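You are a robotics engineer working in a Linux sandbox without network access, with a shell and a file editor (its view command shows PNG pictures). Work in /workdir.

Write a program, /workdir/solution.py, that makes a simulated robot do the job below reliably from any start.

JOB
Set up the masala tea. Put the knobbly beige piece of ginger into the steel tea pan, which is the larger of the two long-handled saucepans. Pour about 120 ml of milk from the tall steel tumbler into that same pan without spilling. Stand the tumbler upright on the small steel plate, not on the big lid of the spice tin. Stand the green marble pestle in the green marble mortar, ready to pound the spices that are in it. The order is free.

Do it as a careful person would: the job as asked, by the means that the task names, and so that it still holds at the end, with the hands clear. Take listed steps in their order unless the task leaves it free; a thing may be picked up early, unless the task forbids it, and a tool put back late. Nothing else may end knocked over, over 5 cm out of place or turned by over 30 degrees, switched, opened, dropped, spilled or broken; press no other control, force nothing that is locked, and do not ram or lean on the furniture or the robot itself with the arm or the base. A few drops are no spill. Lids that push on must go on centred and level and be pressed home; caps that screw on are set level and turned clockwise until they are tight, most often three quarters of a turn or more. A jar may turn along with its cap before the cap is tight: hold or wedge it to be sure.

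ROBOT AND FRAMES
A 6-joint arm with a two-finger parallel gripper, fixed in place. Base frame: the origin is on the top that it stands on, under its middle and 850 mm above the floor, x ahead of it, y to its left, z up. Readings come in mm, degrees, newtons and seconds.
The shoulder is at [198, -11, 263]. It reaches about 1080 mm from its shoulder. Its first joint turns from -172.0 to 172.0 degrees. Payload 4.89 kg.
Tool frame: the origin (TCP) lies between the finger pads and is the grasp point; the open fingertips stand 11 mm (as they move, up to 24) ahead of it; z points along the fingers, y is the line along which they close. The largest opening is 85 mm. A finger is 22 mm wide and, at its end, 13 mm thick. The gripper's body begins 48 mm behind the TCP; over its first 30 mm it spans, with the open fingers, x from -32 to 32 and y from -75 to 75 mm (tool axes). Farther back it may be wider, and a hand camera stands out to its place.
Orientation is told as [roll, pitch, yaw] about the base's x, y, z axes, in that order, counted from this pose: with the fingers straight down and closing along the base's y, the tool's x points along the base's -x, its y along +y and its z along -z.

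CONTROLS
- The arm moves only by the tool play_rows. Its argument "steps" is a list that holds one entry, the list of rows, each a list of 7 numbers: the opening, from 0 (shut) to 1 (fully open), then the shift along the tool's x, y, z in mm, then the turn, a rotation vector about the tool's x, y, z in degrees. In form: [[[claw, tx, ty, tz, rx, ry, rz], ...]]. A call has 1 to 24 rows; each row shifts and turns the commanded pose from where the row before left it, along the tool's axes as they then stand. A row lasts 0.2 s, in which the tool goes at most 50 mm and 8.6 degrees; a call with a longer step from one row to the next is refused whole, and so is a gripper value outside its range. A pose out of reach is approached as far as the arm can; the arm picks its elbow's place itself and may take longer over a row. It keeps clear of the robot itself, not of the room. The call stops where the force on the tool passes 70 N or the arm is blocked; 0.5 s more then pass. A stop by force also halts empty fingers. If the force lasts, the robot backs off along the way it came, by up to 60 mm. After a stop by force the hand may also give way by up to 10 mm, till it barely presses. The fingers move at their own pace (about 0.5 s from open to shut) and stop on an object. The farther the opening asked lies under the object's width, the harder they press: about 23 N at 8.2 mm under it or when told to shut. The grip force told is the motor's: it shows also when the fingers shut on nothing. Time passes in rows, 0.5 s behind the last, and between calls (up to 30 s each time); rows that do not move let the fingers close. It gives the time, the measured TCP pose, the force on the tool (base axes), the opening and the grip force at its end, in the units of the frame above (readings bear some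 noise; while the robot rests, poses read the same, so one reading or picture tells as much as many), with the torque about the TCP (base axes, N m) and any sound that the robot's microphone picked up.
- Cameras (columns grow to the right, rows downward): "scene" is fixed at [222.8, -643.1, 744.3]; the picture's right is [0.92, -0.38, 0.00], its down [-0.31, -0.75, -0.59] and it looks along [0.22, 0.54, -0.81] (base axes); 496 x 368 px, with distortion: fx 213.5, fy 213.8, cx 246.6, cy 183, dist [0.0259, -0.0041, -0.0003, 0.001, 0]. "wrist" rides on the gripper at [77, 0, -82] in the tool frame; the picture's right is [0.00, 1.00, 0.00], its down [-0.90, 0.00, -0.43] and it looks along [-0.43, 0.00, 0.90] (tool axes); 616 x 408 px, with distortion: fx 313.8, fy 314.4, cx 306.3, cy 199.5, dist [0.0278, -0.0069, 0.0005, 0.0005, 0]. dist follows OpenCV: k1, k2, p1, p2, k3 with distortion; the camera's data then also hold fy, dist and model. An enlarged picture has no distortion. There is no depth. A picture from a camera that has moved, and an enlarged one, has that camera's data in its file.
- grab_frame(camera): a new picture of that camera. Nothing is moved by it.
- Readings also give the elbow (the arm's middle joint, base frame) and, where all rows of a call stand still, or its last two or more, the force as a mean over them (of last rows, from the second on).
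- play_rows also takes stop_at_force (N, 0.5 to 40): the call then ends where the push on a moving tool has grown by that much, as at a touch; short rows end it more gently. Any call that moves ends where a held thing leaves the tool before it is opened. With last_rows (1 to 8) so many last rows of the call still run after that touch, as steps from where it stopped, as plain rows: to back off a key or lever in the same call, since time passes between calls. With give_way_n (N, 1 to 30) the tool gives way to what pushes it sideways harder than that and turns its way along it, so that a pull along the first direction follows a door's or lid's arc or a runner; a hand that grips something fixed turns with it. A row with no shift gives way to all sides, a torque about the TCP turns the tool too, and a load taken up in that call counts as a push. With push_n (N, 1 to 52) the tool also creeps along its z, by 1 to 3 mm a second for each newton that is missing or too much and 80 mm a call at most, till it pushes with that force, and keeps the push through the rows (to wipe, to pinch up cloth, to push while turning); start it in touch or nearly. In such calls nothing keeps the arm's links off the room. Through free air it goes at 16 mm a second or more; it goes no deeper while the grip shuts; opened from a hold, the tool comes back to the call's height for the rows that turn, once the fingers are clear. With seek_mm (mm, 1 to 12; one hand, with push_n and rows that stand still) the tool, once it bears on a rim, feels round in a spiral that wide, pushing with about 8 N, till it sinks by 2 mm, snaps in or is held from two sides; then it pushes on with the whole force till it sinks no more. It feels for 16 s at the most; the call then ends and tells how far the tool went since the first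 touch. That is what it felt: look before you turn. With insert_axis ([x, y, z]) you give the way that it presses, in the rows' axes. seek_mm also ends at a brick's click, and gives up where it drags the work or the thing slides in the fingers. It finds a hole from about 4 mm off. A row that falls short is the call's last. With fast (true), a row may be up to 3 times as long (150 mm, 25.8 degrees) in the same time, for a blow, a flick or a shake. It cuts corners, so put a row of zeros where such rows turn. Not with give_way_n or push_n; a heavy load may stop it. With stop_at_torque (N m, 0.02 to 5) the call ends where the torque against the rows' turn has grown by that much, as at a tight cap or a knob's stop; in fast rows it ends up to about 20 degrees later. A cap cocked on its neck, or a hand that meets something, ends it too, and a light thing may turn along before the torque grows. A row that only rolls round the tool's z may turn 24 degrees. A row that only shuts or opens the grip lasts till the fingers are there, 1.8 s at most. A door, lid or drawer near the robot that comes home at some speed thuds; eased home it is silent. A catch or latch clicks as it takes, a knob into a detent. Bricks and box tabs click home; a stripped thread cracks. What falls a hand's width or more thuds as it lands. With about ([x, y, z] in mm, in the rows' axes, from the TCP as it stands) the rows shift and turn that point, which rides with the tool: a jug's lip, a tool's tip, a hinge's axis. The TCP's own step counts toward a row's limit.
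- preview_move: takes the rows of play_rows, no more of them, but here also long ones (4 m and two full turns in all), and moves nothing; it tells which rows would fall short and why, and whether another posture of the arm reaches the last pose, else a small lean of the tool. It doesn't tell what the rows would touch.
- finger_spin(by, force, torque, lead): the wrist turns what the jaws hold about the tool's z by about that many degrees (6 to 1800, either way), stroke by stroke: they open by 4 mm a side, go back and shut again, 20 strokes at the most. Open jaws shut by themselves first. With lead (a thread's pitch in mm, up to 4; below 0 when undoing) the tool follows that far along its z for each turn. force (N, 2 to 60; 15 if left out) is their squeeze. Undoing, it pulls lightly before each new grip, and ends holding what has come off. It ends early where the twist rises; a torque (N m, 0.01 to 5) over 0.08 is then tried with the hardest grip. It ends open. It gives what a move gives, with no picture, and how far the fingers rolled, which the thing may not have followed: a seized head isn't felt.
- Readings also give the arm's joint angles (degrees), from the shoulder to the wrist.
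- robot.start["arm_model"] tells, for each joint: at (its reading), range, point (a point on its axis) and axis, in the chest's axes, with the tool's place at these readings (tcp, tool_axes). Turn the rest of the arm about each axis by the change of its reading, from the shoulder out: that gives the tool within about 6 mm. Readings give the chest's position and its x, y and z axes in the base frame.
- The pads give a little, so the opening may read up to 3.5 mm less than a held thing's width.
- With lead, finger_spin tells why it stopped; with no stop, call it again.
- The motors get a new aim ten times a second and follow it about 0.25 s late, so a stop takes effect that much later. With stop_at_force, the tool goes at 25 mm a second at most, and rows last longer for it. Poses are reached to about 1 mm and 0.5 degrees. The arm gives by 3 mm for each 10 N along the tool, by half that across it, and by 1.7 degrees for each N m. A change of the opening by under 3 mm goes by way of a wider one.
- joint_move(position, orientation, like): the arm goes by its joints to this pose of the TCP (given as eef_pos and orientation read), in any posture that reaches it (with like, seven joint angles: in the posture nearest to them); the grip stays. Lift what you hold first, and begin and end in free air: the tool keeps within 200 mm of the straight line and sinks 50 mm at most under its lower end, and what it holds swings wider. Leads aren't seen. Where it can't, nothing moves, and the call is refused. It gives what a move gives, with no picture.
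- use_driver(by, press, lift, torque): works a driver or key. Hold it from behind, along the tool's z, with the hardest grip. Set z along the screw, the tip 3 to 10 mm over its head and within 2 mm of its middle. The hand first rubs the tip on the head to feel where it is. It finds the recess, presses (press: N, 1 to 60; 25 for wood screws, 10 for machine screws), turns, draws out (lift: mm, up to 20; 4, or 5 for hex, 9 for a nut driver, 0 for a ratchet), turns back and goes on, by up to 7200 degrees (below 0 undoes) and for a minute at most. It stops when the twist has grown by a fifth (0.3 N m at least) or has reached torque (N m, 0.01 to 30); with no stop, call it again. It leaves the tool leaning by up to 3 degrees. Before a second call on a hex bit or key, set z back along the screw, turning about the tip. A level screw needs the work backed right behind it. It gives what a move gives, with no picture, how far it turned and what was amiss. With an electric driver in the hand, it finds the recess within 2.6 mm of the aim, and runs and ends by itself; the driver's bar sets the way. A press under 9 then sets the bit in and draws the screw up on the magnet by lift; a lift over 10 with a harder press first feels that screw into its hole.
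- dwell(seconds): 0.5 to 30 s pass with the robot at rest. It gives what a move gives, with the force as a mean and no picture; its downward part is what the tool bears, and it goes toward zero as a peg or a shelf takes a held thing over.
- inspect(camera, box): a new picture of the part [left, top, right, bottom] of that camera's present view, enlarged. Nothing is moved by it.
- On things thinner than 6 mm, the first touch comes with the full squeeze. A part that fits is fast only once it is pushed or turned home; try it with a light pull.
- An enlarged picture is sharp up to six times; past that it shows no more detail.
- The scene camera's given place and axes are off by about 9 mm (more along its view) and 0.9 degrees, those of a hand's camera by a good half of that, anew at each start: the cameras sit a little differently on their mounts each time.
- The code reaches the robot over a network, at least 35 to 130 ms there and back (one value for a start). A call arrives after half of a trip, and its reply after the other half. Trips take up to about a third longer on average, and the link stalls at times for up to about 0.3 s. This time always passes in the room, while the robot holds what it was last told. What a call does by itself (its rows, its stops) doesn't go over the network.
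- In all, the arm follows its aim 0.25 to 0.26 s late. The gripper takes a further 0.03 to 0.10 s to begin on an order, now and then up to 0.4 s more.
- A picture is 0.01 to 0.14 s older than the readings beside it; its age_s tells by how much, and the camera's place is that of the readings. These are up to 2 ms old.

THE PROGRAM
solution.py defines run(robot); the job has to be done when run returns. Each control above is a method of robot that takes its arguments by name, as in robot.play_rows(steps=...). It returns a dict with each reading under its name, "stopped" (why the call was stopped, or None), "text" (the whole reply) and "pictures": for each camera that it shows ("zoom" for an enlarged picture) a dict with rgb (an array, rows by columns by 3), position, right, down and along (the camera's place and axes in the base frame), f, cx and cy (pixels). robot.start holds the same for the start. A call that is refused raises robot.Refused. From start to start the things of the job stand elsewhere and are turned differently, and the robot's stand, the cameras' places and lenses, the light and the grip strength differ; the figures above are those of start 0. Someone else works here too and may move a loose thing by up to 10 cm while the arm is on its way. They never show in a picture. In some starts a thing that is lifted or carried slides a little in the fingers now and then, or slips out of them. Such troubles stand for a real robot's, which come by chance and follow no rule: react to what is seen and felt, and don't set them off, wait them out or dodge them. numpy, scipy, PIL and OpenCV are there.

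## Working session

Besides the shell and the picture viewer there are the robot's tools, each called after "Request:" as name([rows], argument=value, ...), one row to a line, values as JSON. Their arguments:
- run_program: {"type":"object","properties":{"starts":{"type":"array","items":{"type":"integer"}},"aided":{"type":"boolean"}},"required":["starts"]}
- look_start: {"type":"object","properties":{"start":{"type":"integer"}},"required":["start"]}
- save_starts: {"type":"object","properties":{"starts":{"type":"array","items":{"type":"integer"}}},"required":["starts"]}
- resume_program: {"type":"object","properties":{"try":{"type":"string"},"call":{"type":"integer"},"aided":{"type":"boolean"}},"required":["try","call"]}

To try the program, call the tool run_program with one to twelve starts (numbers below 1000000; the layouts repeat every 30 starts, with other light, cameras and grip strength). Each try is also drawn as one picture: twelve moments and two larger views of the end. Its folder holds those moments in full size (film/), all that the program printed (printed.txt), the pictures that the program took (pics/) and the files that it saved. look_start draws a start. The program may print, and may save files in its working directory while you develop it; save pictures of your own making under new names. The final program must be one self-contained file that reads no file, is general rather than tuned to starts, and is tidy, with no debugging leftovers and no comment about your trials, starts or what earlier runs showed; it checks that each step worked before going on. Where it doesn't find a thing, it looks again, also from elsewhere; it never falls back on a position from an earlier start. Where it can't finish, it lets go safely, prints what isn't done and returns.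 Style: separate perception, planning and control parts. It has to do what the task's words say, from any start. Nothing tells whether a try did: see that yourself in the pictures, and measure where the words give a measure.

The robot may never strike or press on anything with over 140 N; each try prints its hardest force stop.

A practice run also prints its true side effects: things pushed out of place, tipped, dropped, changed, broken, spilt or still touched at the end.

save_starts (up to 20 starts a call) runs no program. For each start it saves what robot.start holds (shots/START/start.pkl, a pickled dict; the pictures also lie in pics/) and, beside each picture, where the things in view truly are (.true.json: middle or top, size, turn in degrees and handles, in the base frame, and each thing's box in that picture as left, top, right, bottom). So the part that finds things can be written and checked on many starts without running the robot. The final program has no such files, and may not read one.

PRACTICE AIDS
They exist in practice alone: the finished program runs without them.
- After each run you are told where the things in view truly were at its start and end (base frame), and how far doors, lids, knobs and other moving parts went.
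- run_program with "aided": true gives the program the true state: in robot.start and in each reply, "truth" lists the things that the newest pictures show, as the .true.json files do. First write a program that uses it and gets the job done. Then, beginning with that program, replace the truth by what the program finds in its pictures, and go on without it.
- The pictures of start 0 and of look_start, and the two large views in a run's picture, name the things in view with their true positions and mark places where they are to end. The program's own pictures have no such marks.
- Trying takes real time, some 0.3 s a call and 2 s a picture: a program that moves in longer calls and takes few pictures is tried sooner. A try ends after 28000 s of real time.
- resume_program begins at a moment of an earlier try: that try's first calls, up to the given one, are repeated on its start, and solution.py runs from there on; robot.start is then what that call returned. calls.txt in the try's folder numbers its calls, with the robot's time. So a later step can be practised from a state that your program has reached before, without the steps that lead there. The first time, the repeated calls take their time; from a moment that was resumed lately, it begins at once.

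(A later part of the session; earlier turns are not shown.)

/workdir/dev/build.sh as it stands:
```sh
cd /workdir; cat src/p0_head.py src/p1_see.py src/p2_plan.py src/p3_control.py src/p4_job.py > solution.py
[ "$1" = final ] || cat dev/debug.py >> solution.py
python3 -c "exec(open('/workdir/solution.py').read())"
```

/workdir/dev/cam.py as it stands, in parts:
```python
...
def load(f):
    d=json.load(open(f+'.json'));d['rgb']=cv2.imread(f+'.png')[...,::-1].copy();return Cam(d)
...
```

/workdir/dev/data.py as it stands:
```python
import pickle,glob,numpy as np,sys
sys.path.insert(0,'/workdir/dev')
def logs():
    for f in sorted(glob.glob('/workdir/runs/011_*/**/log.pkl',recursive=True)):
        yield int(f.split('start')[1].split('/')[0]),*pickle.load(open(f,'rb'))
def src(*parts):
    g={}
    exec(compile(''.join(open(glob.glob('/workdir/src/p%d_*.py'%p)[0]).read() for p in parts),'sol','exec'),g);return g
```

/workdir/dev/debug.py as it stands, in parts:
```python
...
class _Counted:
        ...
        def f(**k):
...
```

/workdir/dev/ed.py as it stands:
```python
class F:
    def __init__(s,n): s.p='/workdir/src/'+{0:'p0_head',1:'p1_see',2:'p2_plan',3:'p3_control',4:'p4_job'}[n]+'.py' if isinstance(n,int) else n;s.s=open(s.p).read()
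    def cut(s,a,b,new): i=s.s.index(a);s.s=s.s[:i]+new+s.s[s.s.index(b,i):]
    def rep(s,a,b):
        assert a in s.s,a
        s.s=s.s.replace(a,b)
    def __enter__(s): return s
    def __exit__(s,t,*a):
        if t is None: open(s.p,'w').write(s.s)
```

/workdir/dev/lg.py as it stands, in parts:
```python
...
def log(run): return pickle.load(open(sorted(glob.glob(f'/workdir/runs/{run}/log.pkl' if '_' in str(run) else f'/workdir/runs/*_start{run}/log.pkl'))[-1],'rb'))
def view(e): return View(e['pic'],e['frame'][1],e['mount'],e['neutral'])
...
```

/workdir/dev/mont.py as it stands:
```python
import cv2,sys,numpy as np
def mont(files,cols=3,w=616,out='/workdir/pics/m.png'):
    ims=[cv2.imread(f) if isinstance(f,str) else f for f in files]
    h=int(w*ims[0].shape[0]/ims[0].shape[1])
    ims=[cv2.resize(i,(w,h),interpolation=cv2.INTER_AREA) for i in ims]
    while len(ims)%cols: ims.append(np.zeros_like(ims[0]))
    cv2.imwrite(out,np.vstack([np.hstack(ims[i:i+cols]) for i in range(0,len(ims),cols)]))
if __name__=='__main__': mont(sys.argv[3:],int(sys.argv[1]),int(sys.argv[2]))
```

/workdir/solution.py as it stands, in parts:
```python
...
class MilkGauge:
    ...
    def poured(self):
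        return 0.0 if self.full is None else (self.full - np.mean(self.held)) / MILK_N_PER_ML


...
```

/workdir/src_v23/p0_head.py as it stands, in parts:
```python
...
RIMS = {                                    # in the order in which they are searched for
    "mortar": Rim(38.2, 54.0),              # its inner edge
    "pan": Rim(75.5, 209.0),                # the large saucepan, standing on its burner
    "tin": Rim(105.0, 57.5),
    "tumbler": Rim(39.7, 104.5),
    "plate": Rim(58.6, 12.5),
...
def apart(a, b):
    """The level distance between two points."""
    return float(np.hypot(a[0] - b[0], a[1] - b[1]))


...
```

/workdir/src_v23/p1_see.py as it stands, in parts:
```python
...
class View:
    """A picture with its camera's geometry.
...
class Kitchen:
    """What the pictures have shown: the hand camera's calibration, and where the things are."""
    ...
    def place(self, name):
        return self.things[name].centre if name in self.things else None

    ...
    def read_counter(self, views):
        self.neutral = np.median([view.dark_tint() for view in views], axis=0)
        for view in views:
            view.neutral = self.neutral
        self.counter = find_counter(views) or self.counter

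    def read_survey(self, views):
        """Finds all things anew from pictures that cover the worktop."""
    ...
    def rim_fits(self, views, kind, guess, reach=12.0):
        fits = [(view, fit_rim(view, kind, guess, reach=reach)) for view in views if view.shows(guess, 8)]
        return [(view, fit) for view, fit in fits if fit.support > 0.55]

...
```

View /workdir/runs/040_start463/film.png

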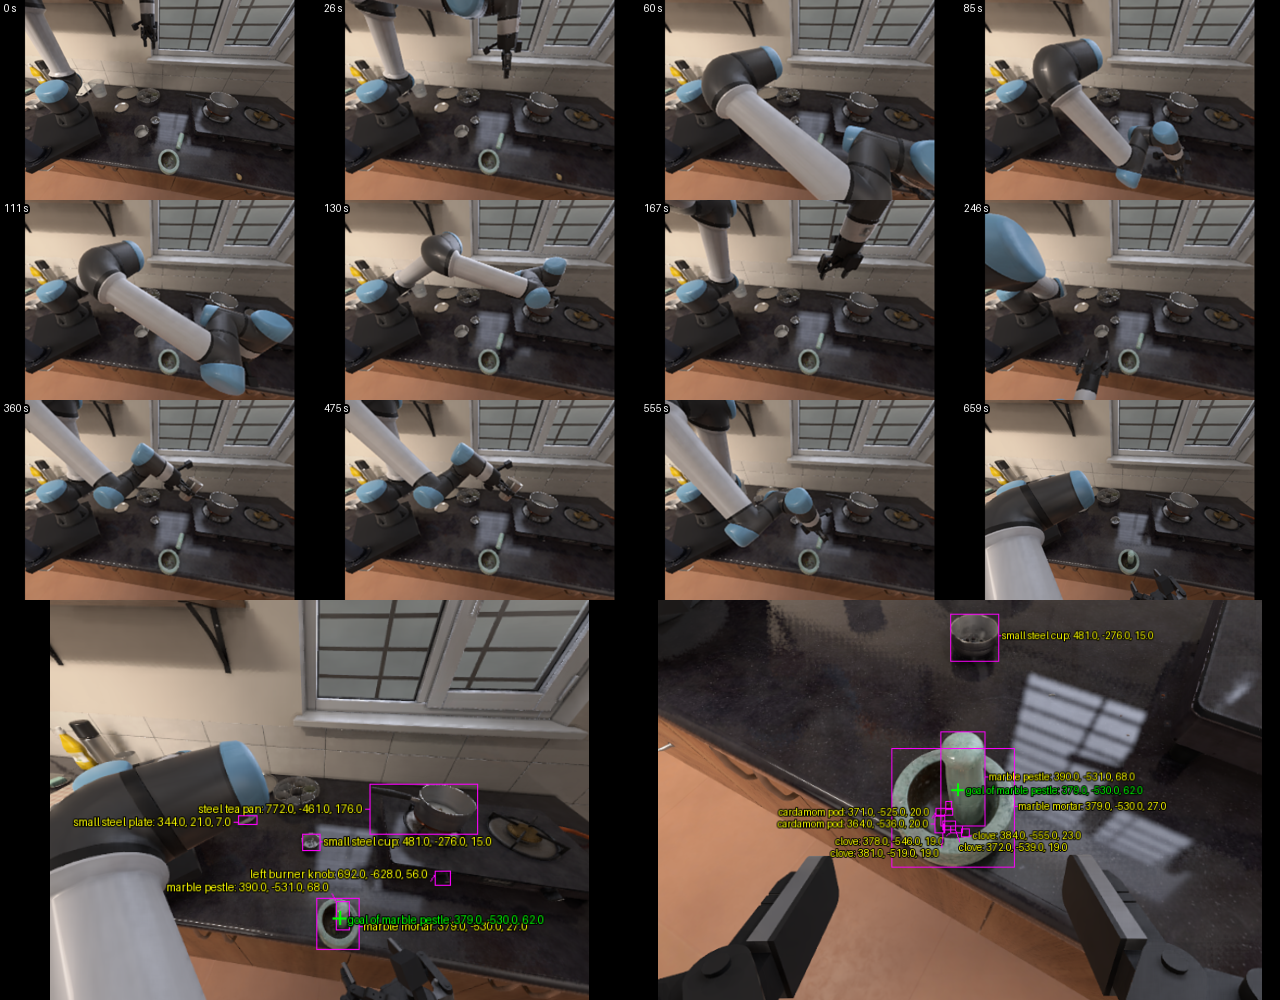

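```bash
cd /workdir; grep -v dwell runs/040_start463/dbg.txt | grep "confirm\|survey" | cut -c1-150 | sed -n '8,40p'; python3 dev/lg.py 040_start463:28 29 30 31 32 33
```

```text
[82] confirm pan True [ 827.4 -516.3  209. ] az0 el90 pic13
[107] survey dir-44.9 -146 h136 mortar [ 379.6 -530.8]; pan [ 828.  -516.1]; tin [587.  -21.7]; tumbler [ 340.3 -341.1]; plate [343.5  18.8]; cup [ 48
[111] confirm tumbler True [ 340.4 -340.6  104.5] az0 el90 pic20
[117] confirm tumbler True [ 340.4 -340.8  104.5] az0 el90 pic21
[134] confirm pan True [ 826.9 -515.7  209. ] az0 el90 pic23
[150] confirm plate True [344.8  18.2  12.5] az0 el90 pic25
[164] confirm tumbler True [345.1  19.6 108.5] az0 el90 pic27
[168] confirm plate True [344.   20.6  12.5] az0 el90 pic28
[190] survey dir-44.9 -146 h136 mortar [ 379.5 -530.8]; pan [ 828.  -516.4]; tin [587.2 -21.6]; plate [344.1  19.1]; cup [ 481.1 -276.2]; pestle [ 512
[195] confirm mortar True [ 379.  -530.7   54. ] az0 el90 pic34
[199] confirm pestle True [ 513.4 -487.5   15.4] az-152 el0 pic35
[204] confirm pestle True [ 514.1 -487.8   15.4] az-152 el0 pic36
[216] confirm mortar True [ 379.6 -530.8   54. ] az0 el90 pic37
[251] confirm mortar True [ 378.6 -531.7   54. ] az0 el90 pic40
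```

View /workdir/pics/m.png

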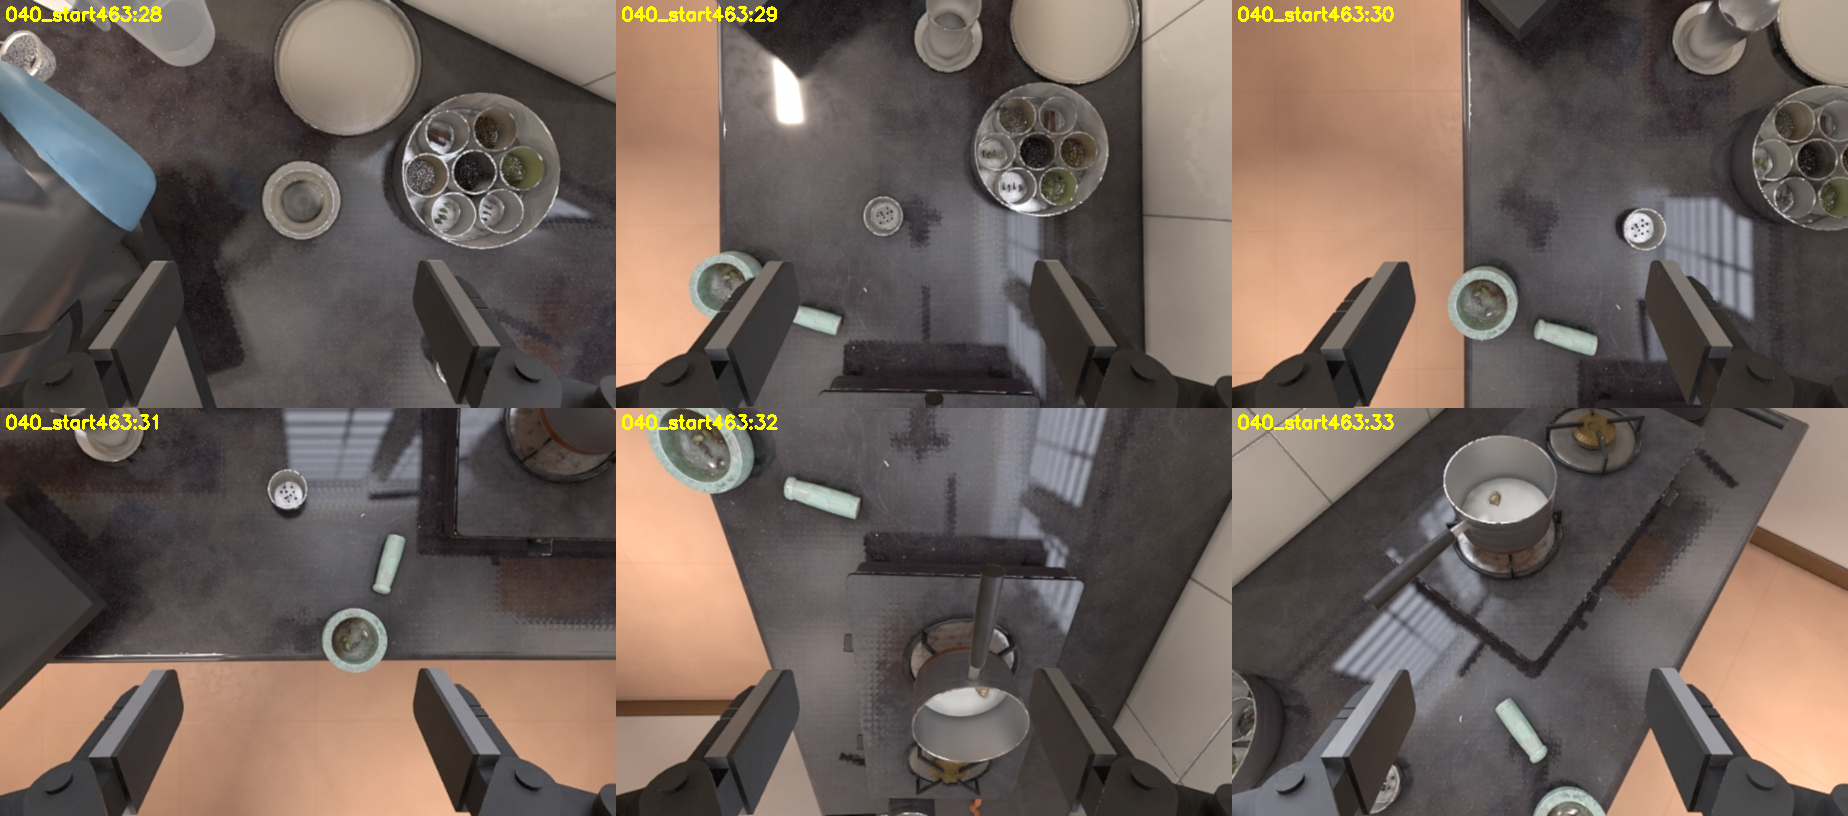

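```bash
cd /workdir; python3 - <<'E'
import glob,re,numpy as np
n=0
for r in sorted(glob.glob('runs/03[789]_*/dbg.txt')+glob.glob('runs/040_*/dbg.txt')):
    for j,l in enumerate([l for l in open(r) if ' survey ' in l]):
        n+=1
        d={m[0]:np.array([float(m[1]),float(m[2])]) for m in re.findall(r'(\w+) \[ *([-\d.]+) +([-\d.]+) *\]',l)}
        miss=[k for k in('mortar','pan','tin','tumbler','plate','cup','pestle') if k not in d]
        bad=[]
        if 'cup' in d and min(np.linalg.norm(d['cup']-c) for c in([481,-276],[446,-240],[535,145]))>10: bad.append(('cup',d['cup']))
        if 'tin' in d and min(np.linalg.norm(d['tin']-c) for c in([587,-21],[552,15],[430,400]))>25: bad.append(('tin',d['tin']))
        if miss or bad: print(r.split('/')[1],j,miss,bad)
print(n)
E
```

```text
037_start406 3 ['mortar', 'pan', 'tin', 'tumbler', 'plate', 'cup', 'pestle'] []
037_start416 2 ['tumbler'] []
038_start428 0 [] [('cup', array([607.1, -77.7]))]
038_start428 1 [] [('cup', array([607.1, -81.2]))]
038_start428 2 [] [('cup', array([607.2, -78. ]))]
039_start452 0 [] [('cup', array([526.8,   5. ]))]
039_start452 1 [] [('cup', array([526.7,   3.5]))]
039_start452 2 [] [('cup', array([525.9,   4. ]))]
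039_start452 3 [] [('cup', array([526.1,   3.5]))]
039_start452 4 [] [('cup', array([526.3,   3.9]))]
039_start452 5 [] [('cup', array([526.5,   3.1]))]
039_start452 6 [] [('cup', array([525.3,   4. ]))]
039_start452 7 [] [('cup', array([525.8,   3.9]))]
039_start452 8 [] [('cup', array([526.2,   3.3]))]
039_start452 9 [] [('cup', array([525.6,   3.9]))]
040_start463 2 ['tumbler'] []
169
```

```bash
cd /workdir; grep " survey " runs/037_start406/dbg.txt | cut -c1-300; cat dev/t_sv5.py | head -40
```

```text
[31] survey dir-44.9 -144 h135 mortar [ 497.5 -491.9]; pan [ 828.  -514.7]; tin [587.5 -19.2]; tumbler [ 184.6 -294.2]; plate [ 378.3 -190.1]; cup [ 481.4 -274.7]; pestle [ 565.4 -512.1] 87; ginger [ 394.8 -439.5]
[101] survey dir-44.9 -144 h136 mortar [ 497.5 -492. ]; pan [ 828. -515.]; tin [587.9 -19.4]; tumbler [ 184.7 -294.4]; plate [ 378.6 -190.4]; cup [ 481.6 -274.8]; pestle [ 565.5 -512.2] 88
[188] survey dir-44.9 -144 h135 mortar [ 497.4 -492. ]; pan [ 827.9 -515.1]; tin [587.8 -19.6]; tumbler [ 186.2 -296.7]; plate [ 378.5 -190.5]; cup [ 481.4 -274.8]; pestle [ 566.2 -512.7] 87
[255] TROUBLE in survey the worktop cannot be looked over [ 185.9 -294.6   62.6  113.7   94.3] 85.2 stopped in row 2: the force on the tool changed by as much as was asked; the commanded pose now lies on the row's line, as far along as the tool got
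[282] survey dir-44.9 -144 h135 mortar [ 497.5 -492. ]; pan [ 828.  -514.9]; tin [588.  -19.6]; tumbler [ 178.7 -277.2]; plate [ 378.4 -190.2]; cup [ 481.6 -274.8]; pestle [ 566.2 -512.9] 87
[351] survey dir-44.9 -144 h136 mortar [ 497.5 -492. ]; pan [ 827.6 -515. ]; tin [588.  -19.5]; tumbler [ 379.5 -193. ]; plate [ 378.5 -190.2]; cup [ 481.7 -274.8]; pestle [ 565.5 -512. ] 87
import sys,time,json,glob;sys.path.insert(0,'/workdir/dev')
from lg import *
for run in sys.argv[1:]:
    L=log(run);starts=[];n=next(i for i,e in enumerate(L) if e['things'])
    e=L[n-1];k=Kitchen();k.counter=Counter(*e['counter']);out=[]
    for tag,idx,mount in(('raw',range(n),np.zeros(6)),('cal',range(n),L[-1]['mount']),('four',range(2,n),L[-1]['mount'])):
        V=[View(L[i]['pic'],L[i]['frame'][1],mount,e['neutral']) for i in idx]
        for kind in('pan','tin'):
            middle=k.counter.point(650,k.counter.front+330);grid=level_grid(middle[:2]-620,middle[:2]+620,2.,RIMS[kind].height)
            allowed=k.counter.holds(grid,-30)&(np.abs(grid[...,:2]-[20,0])>[140,200]).any(-1)
            C=[(p,k.rim_fits(V,kind,p)) for p in search_rim(V,kind,grid,2.,allowed)]
            out.append(f'{tag} {kind}: '+' '.join(f'u{p@k.counter.along:.0f}={evidence(f):.2f}/{len(f)}' for p,f in C))
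    print(run,' | '.join(out),flush=True)
```

```bash
cd /workdir; grep -v "dwell\|survey dir" runs/037_start406/dbg.txt | sed -n '/^\[10[0-9]\]/,/^\[30[0-9]\]/p' | cut -c1-200; diff runs/037_start406/solution.py runs/038_start420/solution.py
```

```text
[105] confirm tumbler True [ 184.7 -294.5  104.5] az0 el90 pic18
[109] weigh -1.0 [113.7  80.2]
[111] confirm tumbler True [ 184.7 -294.4  104.5] az0 el90 pic19
[118] take tumbler [ 186.8 -299.    56.5  114.    80. ] w69.7 hold foot[-55.4  -0.2  14.5] up80.1
[120] find_held_tumbler hold foot[-55.7   0.   15.3] up79.4 0.91 pic20 w69.7
[122] weigh 282.6 [113.7  80.1]
[127] weigh 284.5 [-24.2  51.5]
[129] find_held_tumbler hold foot[-42.6  -0.   16.1] up79.2 0.99 pic21 w66.1
[129] confirm pan False [ 828. -515.  209.] az0 el90 pic21
[134] find_held_tumbler hold foot[-36.7  -0.   16.4] up78.6 0.97 pic22 w64.6
[134] confirm pan False [ 828. -515.  209.] az0 el90 pic22
[138] find_held_tumbler hold foot[-36.9  -0.   16.1] up78.6 1.00 pic23 w64.6
[143] find_held_tumbler hold foot[-34.2  -0.   15.8] up78.8 0.93 pic24 w64.8
[143] confirm pan False [ 828. -515.  209.] az0 el90 pic24
[147] find_held_tumbler hold foot[-34.5  -0.   15.6] up79.0 0.95 pic25 w64.8
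[151] find_held_tumbler hold foot[-31.8  -0.   14.7] up79.4 0.93 pic26 w64.1
[151] TROUBLE in snap the tumbler has slid in the fingers [ 657.1 -636.3  281.5   35.1   50.8] 64.1 None
[158] find_held_tumbler hold foot[-32.3   0.   14.9] up79.4 0.73 pic27 w64.1
[161] touch_down 2.20 [ 185.3 -296. ]
[163] stand_tumbler True
[172] miss [3.2 0.4] [ 372.9 -390.   416.1  154.7   25.6]
[177] miss [3.1 0.3] [ 357.3 -481.9  453.8   65.    25.8]
[191] miss [3.2 0.4] [ 175.8 -326.2  236.1   69.6   25.5]
[193] confirm tumbler True [ 186.1 -297.4  104.5] az0 el90 pic33
[197] weigh 1.0 [113.6  80.1]
[199] confirm tumbler True [ 186.4 -297.5  104.5] az0 el90 pic34
[202] miss [2.7 0.4] [ 186.9 -303.5   58.3  113.6   80.1]
[207] take tumbler [ 188.4 -302.1   56.5  114.    80. ] w68.5 hold foot[-54.7  -0.6  14.4] up80.1
[209] find_held_tumbler hold foot[-54.9   0.   16.2] up79.3 0.94 pic35 w68.5
[211] weigh 283.0 [114.   80.1]
[217] weigh 281.1 [-24.1  51.1]
[219] find_held_tumbler hold foot[-47.7  -0.   18.5] up77.7 0.95 pic36 w66.8
[219] confirm pan True [ 827.2 -514.6  209. ] az0 el90 pic36
[221] miss [2.7 0.5] [ 781.6 -495.7  311.4  -24.1   49.3]
[224] find_held_tumbler hold foot[-47.3  -0.   18.2] up77.7 0.99 pic37 w66.8
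[233] weigh 159.8 [-24.1  50.9]
[233] pour_once extra 0.0 poured 123 left 77
[236] miss [3.5 0.4] [ 260.6 -358.8   90.8   55.8   49.4]
[238] find_held_tumbler hold foot[-42.8  -0.   18.5] up76.8 0.70 pic38 w65.9
[238] confirm plate False [ 378.5 -190.5   12.5] az0 el90 pic38
[242] find_held_tumbler hold foot[-29.1   0.   16.5] up76.7 0.96 pic39 w63.7
[242] TROUBLE in snap the tumbler has slid in the fingers [ 408.2 -491.7  179.4   95.6   48.6] 63.7 stopped in row 14: the force on the tool changed by as much as was asked; the commanded pose now lie
[246] miss [2.8 0.3] [ 189.6 -308.3   78.8  113.8   76.5]
[248] find_held_tumbler hold foot[-36.6   0.   -9.3] up95.3 0.70 pic40 w62.9
[250] TROUBLE in move the hand was stopped [ 186.5 -295.3   57.2  113.6   92. ] 62.9 stopped in row 7: the force on the tool changed by as much as was asked; the commanded pose now lies on the row's l
[255] TROUBLE in go there is no clear way [ 185.9 -294.6   62.6  113.7   94.3] 85.2 stopped in row 2: the force on the tool changed by as much as was asked; the commanded pose now lies on the row's li
[255] TROUBLE in go there is no clear way [ 185.9 -294.6   62.6  113.7   94.3] 85.2 stopped in row 2: the force on the tool changed by as much as was asked; the commanded pose now lies on the row's li
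[255] TROUBLE in go there is no clear way [ 185.9 -294.6   62.6  113.7   94.3] 85.2 stopped in row 2: the force on the tool changed by as much as was asked; the commanded pose now lies on the row's li
[255] TROUBLE in go there is no clear way [ 185.9 -294.6   62.6  113.7   94.3] 85.2 stopped in row 2: the force on the tool changed by as much as was asked; the commanded pose now lies on the row's li
[255] TROUBLE in go there is no clear way [ 185.9 -294.6   62.6  113.7   94.3] 85.2 stopped in row 2: the force on the tool changed by as much as was asked; the commanded pose now lies on the row's li
[255] TROUBLE in survey the worktop cannot be looked over [ 185.9 -294.6   62.6  113.7   94.3] 85.2 stopped in row 2: the force on the tool changed by as much as was asked; the commanded pose now lies
[258] miss [2.3 1.2] [ 186.3 -296.   130.9  113.8   95.5]
[261] miss [3.  0.3] [ 506.8 -231.5  455.8  115.    25.3]
[266] miss [3.9 0.3] [ 329.8 -377.   415.4  115.    25.3]
[285] miss [2.6 0.3] [ 166.7 -310.5  235.    69.8   25.3]
[287] confirm tumbler True [ 178.7 -277.8  104.5] az0 el90 pic46
[287] tumbler_on_plate False
[291] confirm plate True [ 377.6 -191.1   12.5] az0 el90 pic47
[295] confirm tumbler True [ 178.7 -277.7  104.5] az0 el90 pic48
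[299] confirm tumbler True [ 178.6 -277.4  104.5] az0 el90 pic49
[307] take tumbler [ 181.1 -281.7   56.5  120.    80. ] w69.0 hold foot[-54.5   0.5  14.4] up79.9
135a136,142
> def tumbler_shell(hold):
>     """Points on the held tumbler's outside, in the tool frame."""
>     radius, height = RIMS["tumbler"]
>     return np.vstack([circle(hold.foot + t * height * hold.axis, hold.axis,
>                              TUMBLER_FOOT + t * (radius - TUMBLER_FOOT), 16)[0] for t in np.linspace(0, 1, 5)])
> 
> 
168,169c175,176
<     mount corrects the camera's given place (shift, then turn, in the hand's axes), and
<     neutral is the colour that grey things have in this camera.
---
>     mount corrects the camera's given place (shift, then turn, in the hand's axes), neutral is the
>     colour that grey things have in this camera, and covered marks the pixels that a held tumbler hides.
180a188
>         self.covered = np.zeros(self.light.shape, bool)
232a241,243
>         return self.hull(np.vstack([circle(at_height(centre, z), UP, radius, 32)[0] for z in (bottom, top)]))
> 
>     def hull(self, points):
234d244
<         points = np.vstack([circle(at_height(centre, z), UP, radius, 32)[0] for z in (bottom, top)])
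358c368
<         seen = view.inside(pixels, 3)
---
>         seen = view.inside(pixels, 3) & (view.sample(view.covered, pixels[None])[0] < 0.5)
564c574,577
<     """How the tumbler sits in the hand, however it has slid or swung; and the share of its rim that fits."""
---
>     """How the tumbler sits in the hand, however it has slid or swung; and the share of its rim that fits.
> 
>     A rim that would be seen edge-on does not count, as any single edge fits it.
>     """
567c580
<     pitch, above, ahead = np.reshape(np.meshgrid(np.arange(48.0, 100.0, 3.0), np.arange(-12.0, 76.0, 1.5),
---
>     pitch, above, ahead = np.reshape(np.meshgrid(np.arange(48.0, 100.0, 3.0), np.arange(-12.0, 82.0, 1.5),
578a592
>     fits = [fit._replace(support=fit.support * ((view.eye - fit.centre) @ fit.axis > 7)) for fit in fits]
880,883c894
<         for t in np.linspace(0, 1, 5):
<             ring = circle(hold.foot + t * RIMS["tumbler"].height * hold.axis, hold.axis,
<                           TUMBLER_FOOT + t * (RIMS["tumbler"].radius - TUMBLER_FOOT), 12)[0]
<             balls += [(*point, 0) for point in ring]
---
>         balls += [(*point, 0) for point in tumbler_shell(hold)]
1446c1457
< MOST_SLIDE = 20.0                       # of the tumbler in the fingers, before it is taken anew
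---
> MOST_SLIDE = (-20.0, 14.0)              # of the tumbler down and up in the fingers, before it is taken anew
1520c1531
<             if not self.track_tumbler(view) or abs(tumbler_slide(self.hold)) > MOST_SLIDE:
---
>             if not (self.track_tumbler(view) and MOST_SLIDE[0] < tumbler_slide(self.hold) < MOST_SLIDE[1]):
1521a1533,1534
>             place, axes = self.arm.frame
>             view.covered = view.hull(place + tumbler_shell(self.hold) @ axes.T)
1607,1608c1620,1622
<         has_shifted = support > 0.8 and (angle_between(hold.axis, self.hold.axis) > 4.5
<                                          or np.linalg.norm(hold.foot - self.hold.foot) > 5.5)
---
>         doubt = 4.5 + 36 * max(0.9 - support, 0)
>         has_shifted = support > 0.75 and (angle_between(hold.axis, self.hold.axis) > doubt
>                                           or np.linalg.norm(hold.foot - self.hold.foot) > doubt + 1)
```

```bash
cd /workdir/dev; export OMP_NUM_THREADS=1 OPENBLAS_NUM_THREADS=1; python3 - <<'E'
from ed import F
with F(1) as f:
    f.rep('''        """Finds each round thing where it was, or else wherever it fits clearly better."""
''','''        """Finds each round thing where it was, or else wherever it fits clearly better.

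        One that is not seen at all stays on the map, to be kept clear of and looked for from near by.
        """
''')
    f.rep('''            fits = self.rim_fits(views, kind, known[kind].centre) if kind in known else []
''','''            fits = []
            if kind in known and self.has_room(kind, known[kind].centre):
                self.things[kind] = known[kind]
                fits = self.rim_fits(views, kind, known[kind].centre)
''')
    f.rep('''    def rim_search(self, views''','''    def has_room(self, kind, points):
        """For each point, whether this kind of thing could stand there beside the other round ones."""
        others = [other for other in set(RIMS) & set(self.things) - {kind} if {kind, other} != {"tumbler", "plate"}]
        return np.all([np.linalg.norm(points[..., :2] - self.place(other)[:2], axis=-1)
                       > RIMS[other].radius + 0.6 * RIMS[kind].radius for other in others], axis=0)

    def rim_search(self, views''')
    f.cut('''        for other in set(RIMS) & set(self.things) - {kind}:
            if {kind''','''        candidates = [''','''        allowed &= self.has_room(kind, grid)
''')
E
cd ..; sh dev/build.sh; cat > dev/t_sv6.py <<'E'
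from lg import *
import re
runs=sorted(glob.glob('/workdir/runs/03[89]_*/log.pkl')+glob.glob('/workdir/runs/040_*/log.pkl'))[int(sys.argv[1])::2]
for r in runs:
    name=r.split('/')[-2];L=pickle.load(open(r,'rb'))
    n=next(i for i,e in enumerate(L) if e['things'])
    k=Kitchen();V=[View(L[i]['pic'],L[i]['frame'][1]) for i in range(2)];k.read_counter(V)
    V=[k.view(L[i]['pic'],L[i]['frame'][1]) for i in range(2,n)]
    k.read_survey(V)
    old=L[n]['things']
    print(name,n,{a:(k.place(a),old.get(a,[None])[0]) for a in set(old)|set(k.things) if a not in old or a not in k.things or apart(old[a][0],k.place(a))>2},flush=True)
E
cd dev; (python3 t_sv6.py 0 > /tmp/s0.txt 2>&1 &) ; python3 t_sv6.py 1 > /tmp/s1.txt 2>&1; sleep 15; cat /tmp/s0.txt /tmp/s1.txt | sed 's/array//g' | cut -c1-230
```

```text
038_start420 7 {}
038_start422 7 {}
038_start424 7 {}
038_start426 7 {}
038_start428 7 {'cup': (([ 481.3, -274.6,   30.5]), ([607.1, -77.7,  30.5]))}
038_start430 7 {}
039_start434 7 {}
039_start438 7 {}
039_start440 7 {}
039_start450 7 {}
039_start452 7 {'cup': (([ 482.5, -274.8,   30.5]), ([526.8,   5. ,  30.5]))}
039_start457 7 {}
040_start452 7 {}
040_start455 7 {}
040_start458 7 {}
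040_start460 7 {}
040_start462 7 {}
038_start421 7 {}
038_start423 7 {}
038_start425 7 {}
038_start427 7 {}
038_start429 7 {}
038_start431 7 {}
039_start435 7 {}
039_start439 7 {}
039_start441 7 {}
039_start451 7 {}
039_start453 7 {}
039_start480 7 {}
040_start454 7 {}
040_start456 7 {}
040_start459 7 {}
040_start461 7 {}
040_start463 7 {}
040_start467 7 {}
```

```bash
cd /workdir/dev; python3 - <<'E'
from ed import F
with F(4) as f:
    f.rep('''            print(f"Not done: {name}, as {trouble}.")
''','''            print(f"Not done: {name}, as {trouble}.")
    print(f"By weight, {cook.milk.poured:.0f} ml of milk were poured.")
''')
E
cd ..; sh dev/build.sh final; awk 'length>120{print FILENAME": "FNR": "length}' solution.py; python3 -m pyflakes solution.py 2>&1 | head; python3 - <<'E'
import re,ast
s=open('/workdir/solution.py').read();t=ast.parse(s)
names=set()
for n in ast.walk(t):
    if isinstance(n,(ast.FunctionDef,ast.ClassDef)): names.add(n.name)
for n in t.body:
    if isinstance(n,ast.Assign):
        for x in ast.walk(n.targets[0]):
            if isinstance(x,ast.Name): names.add(x.id)
    if isinstance(n,(ast.Import,ast.ImportFrom)):
        for a in n.names: names.add(a.asname or a.name)
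print([n for n in names if len(re.findall(r'\b'+n+r'\b',s))<2])
# unused locals
for f in ast.walk(t):
    if isinstance(f,ast.FunctionDef):
        st={x.id for x in ast.walk(f) if isinstance(x,ast.Name) and isinstance(x.ctx,ast.Store)}|{a.arg for a in f.args.args}
        ld={x.id for x in ast.walk(f) if isinstance(x,ast.Name) and isinstance(x.ctx,ast.Load)}
        if st-ld-{'_','self'}: print(f.name,st-ld)
E
grep -n -i "trial\|start [0-9]\|debug\|earlier run\|open(\|truth\|print" solution.py; wc -l solution.py; head -12 runs/040_start463/calls.txt | cut -c1-200; grep -n dwell runs/040_start463/calls.txt | sed -n 22,26p | cut -c1-300
```

```text
python3.13: No module named pyflakes
['run']
1986:            print(f"Not done: {name}, as {trouble}.")
1987:    print(f"By weight, {cook.milk.poured:.0f} ml of milk were poured.")
1987 solution.py
1 0.1 s preview_move
2 2.2 s play_rows
3 3.3 s dwell
4 3.3 s grab_frame
5 3.5 s preview_move
6 7.5 s play_rows
7 8.5 s dwell
8 8.5 s grab_frame
9 9.0 s preview_move
10 12.3 s play_rows
11 13.3 s dwell
12 13.4 s grab_frame
106:106 171.9 s dwell
110:110 180.6 s dwell
114:114 215.6 s dwell
115:115 246.1 s dwell
116:116 247.2 s dwell
```

```bash
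cd /workdir; cp -r src src_v24; cp solution.py src_v24/final_solution.txt; md5sum solution.py
```

```text
29e5bd10f943494a7e0bf3865d3740d9  solution.py
```

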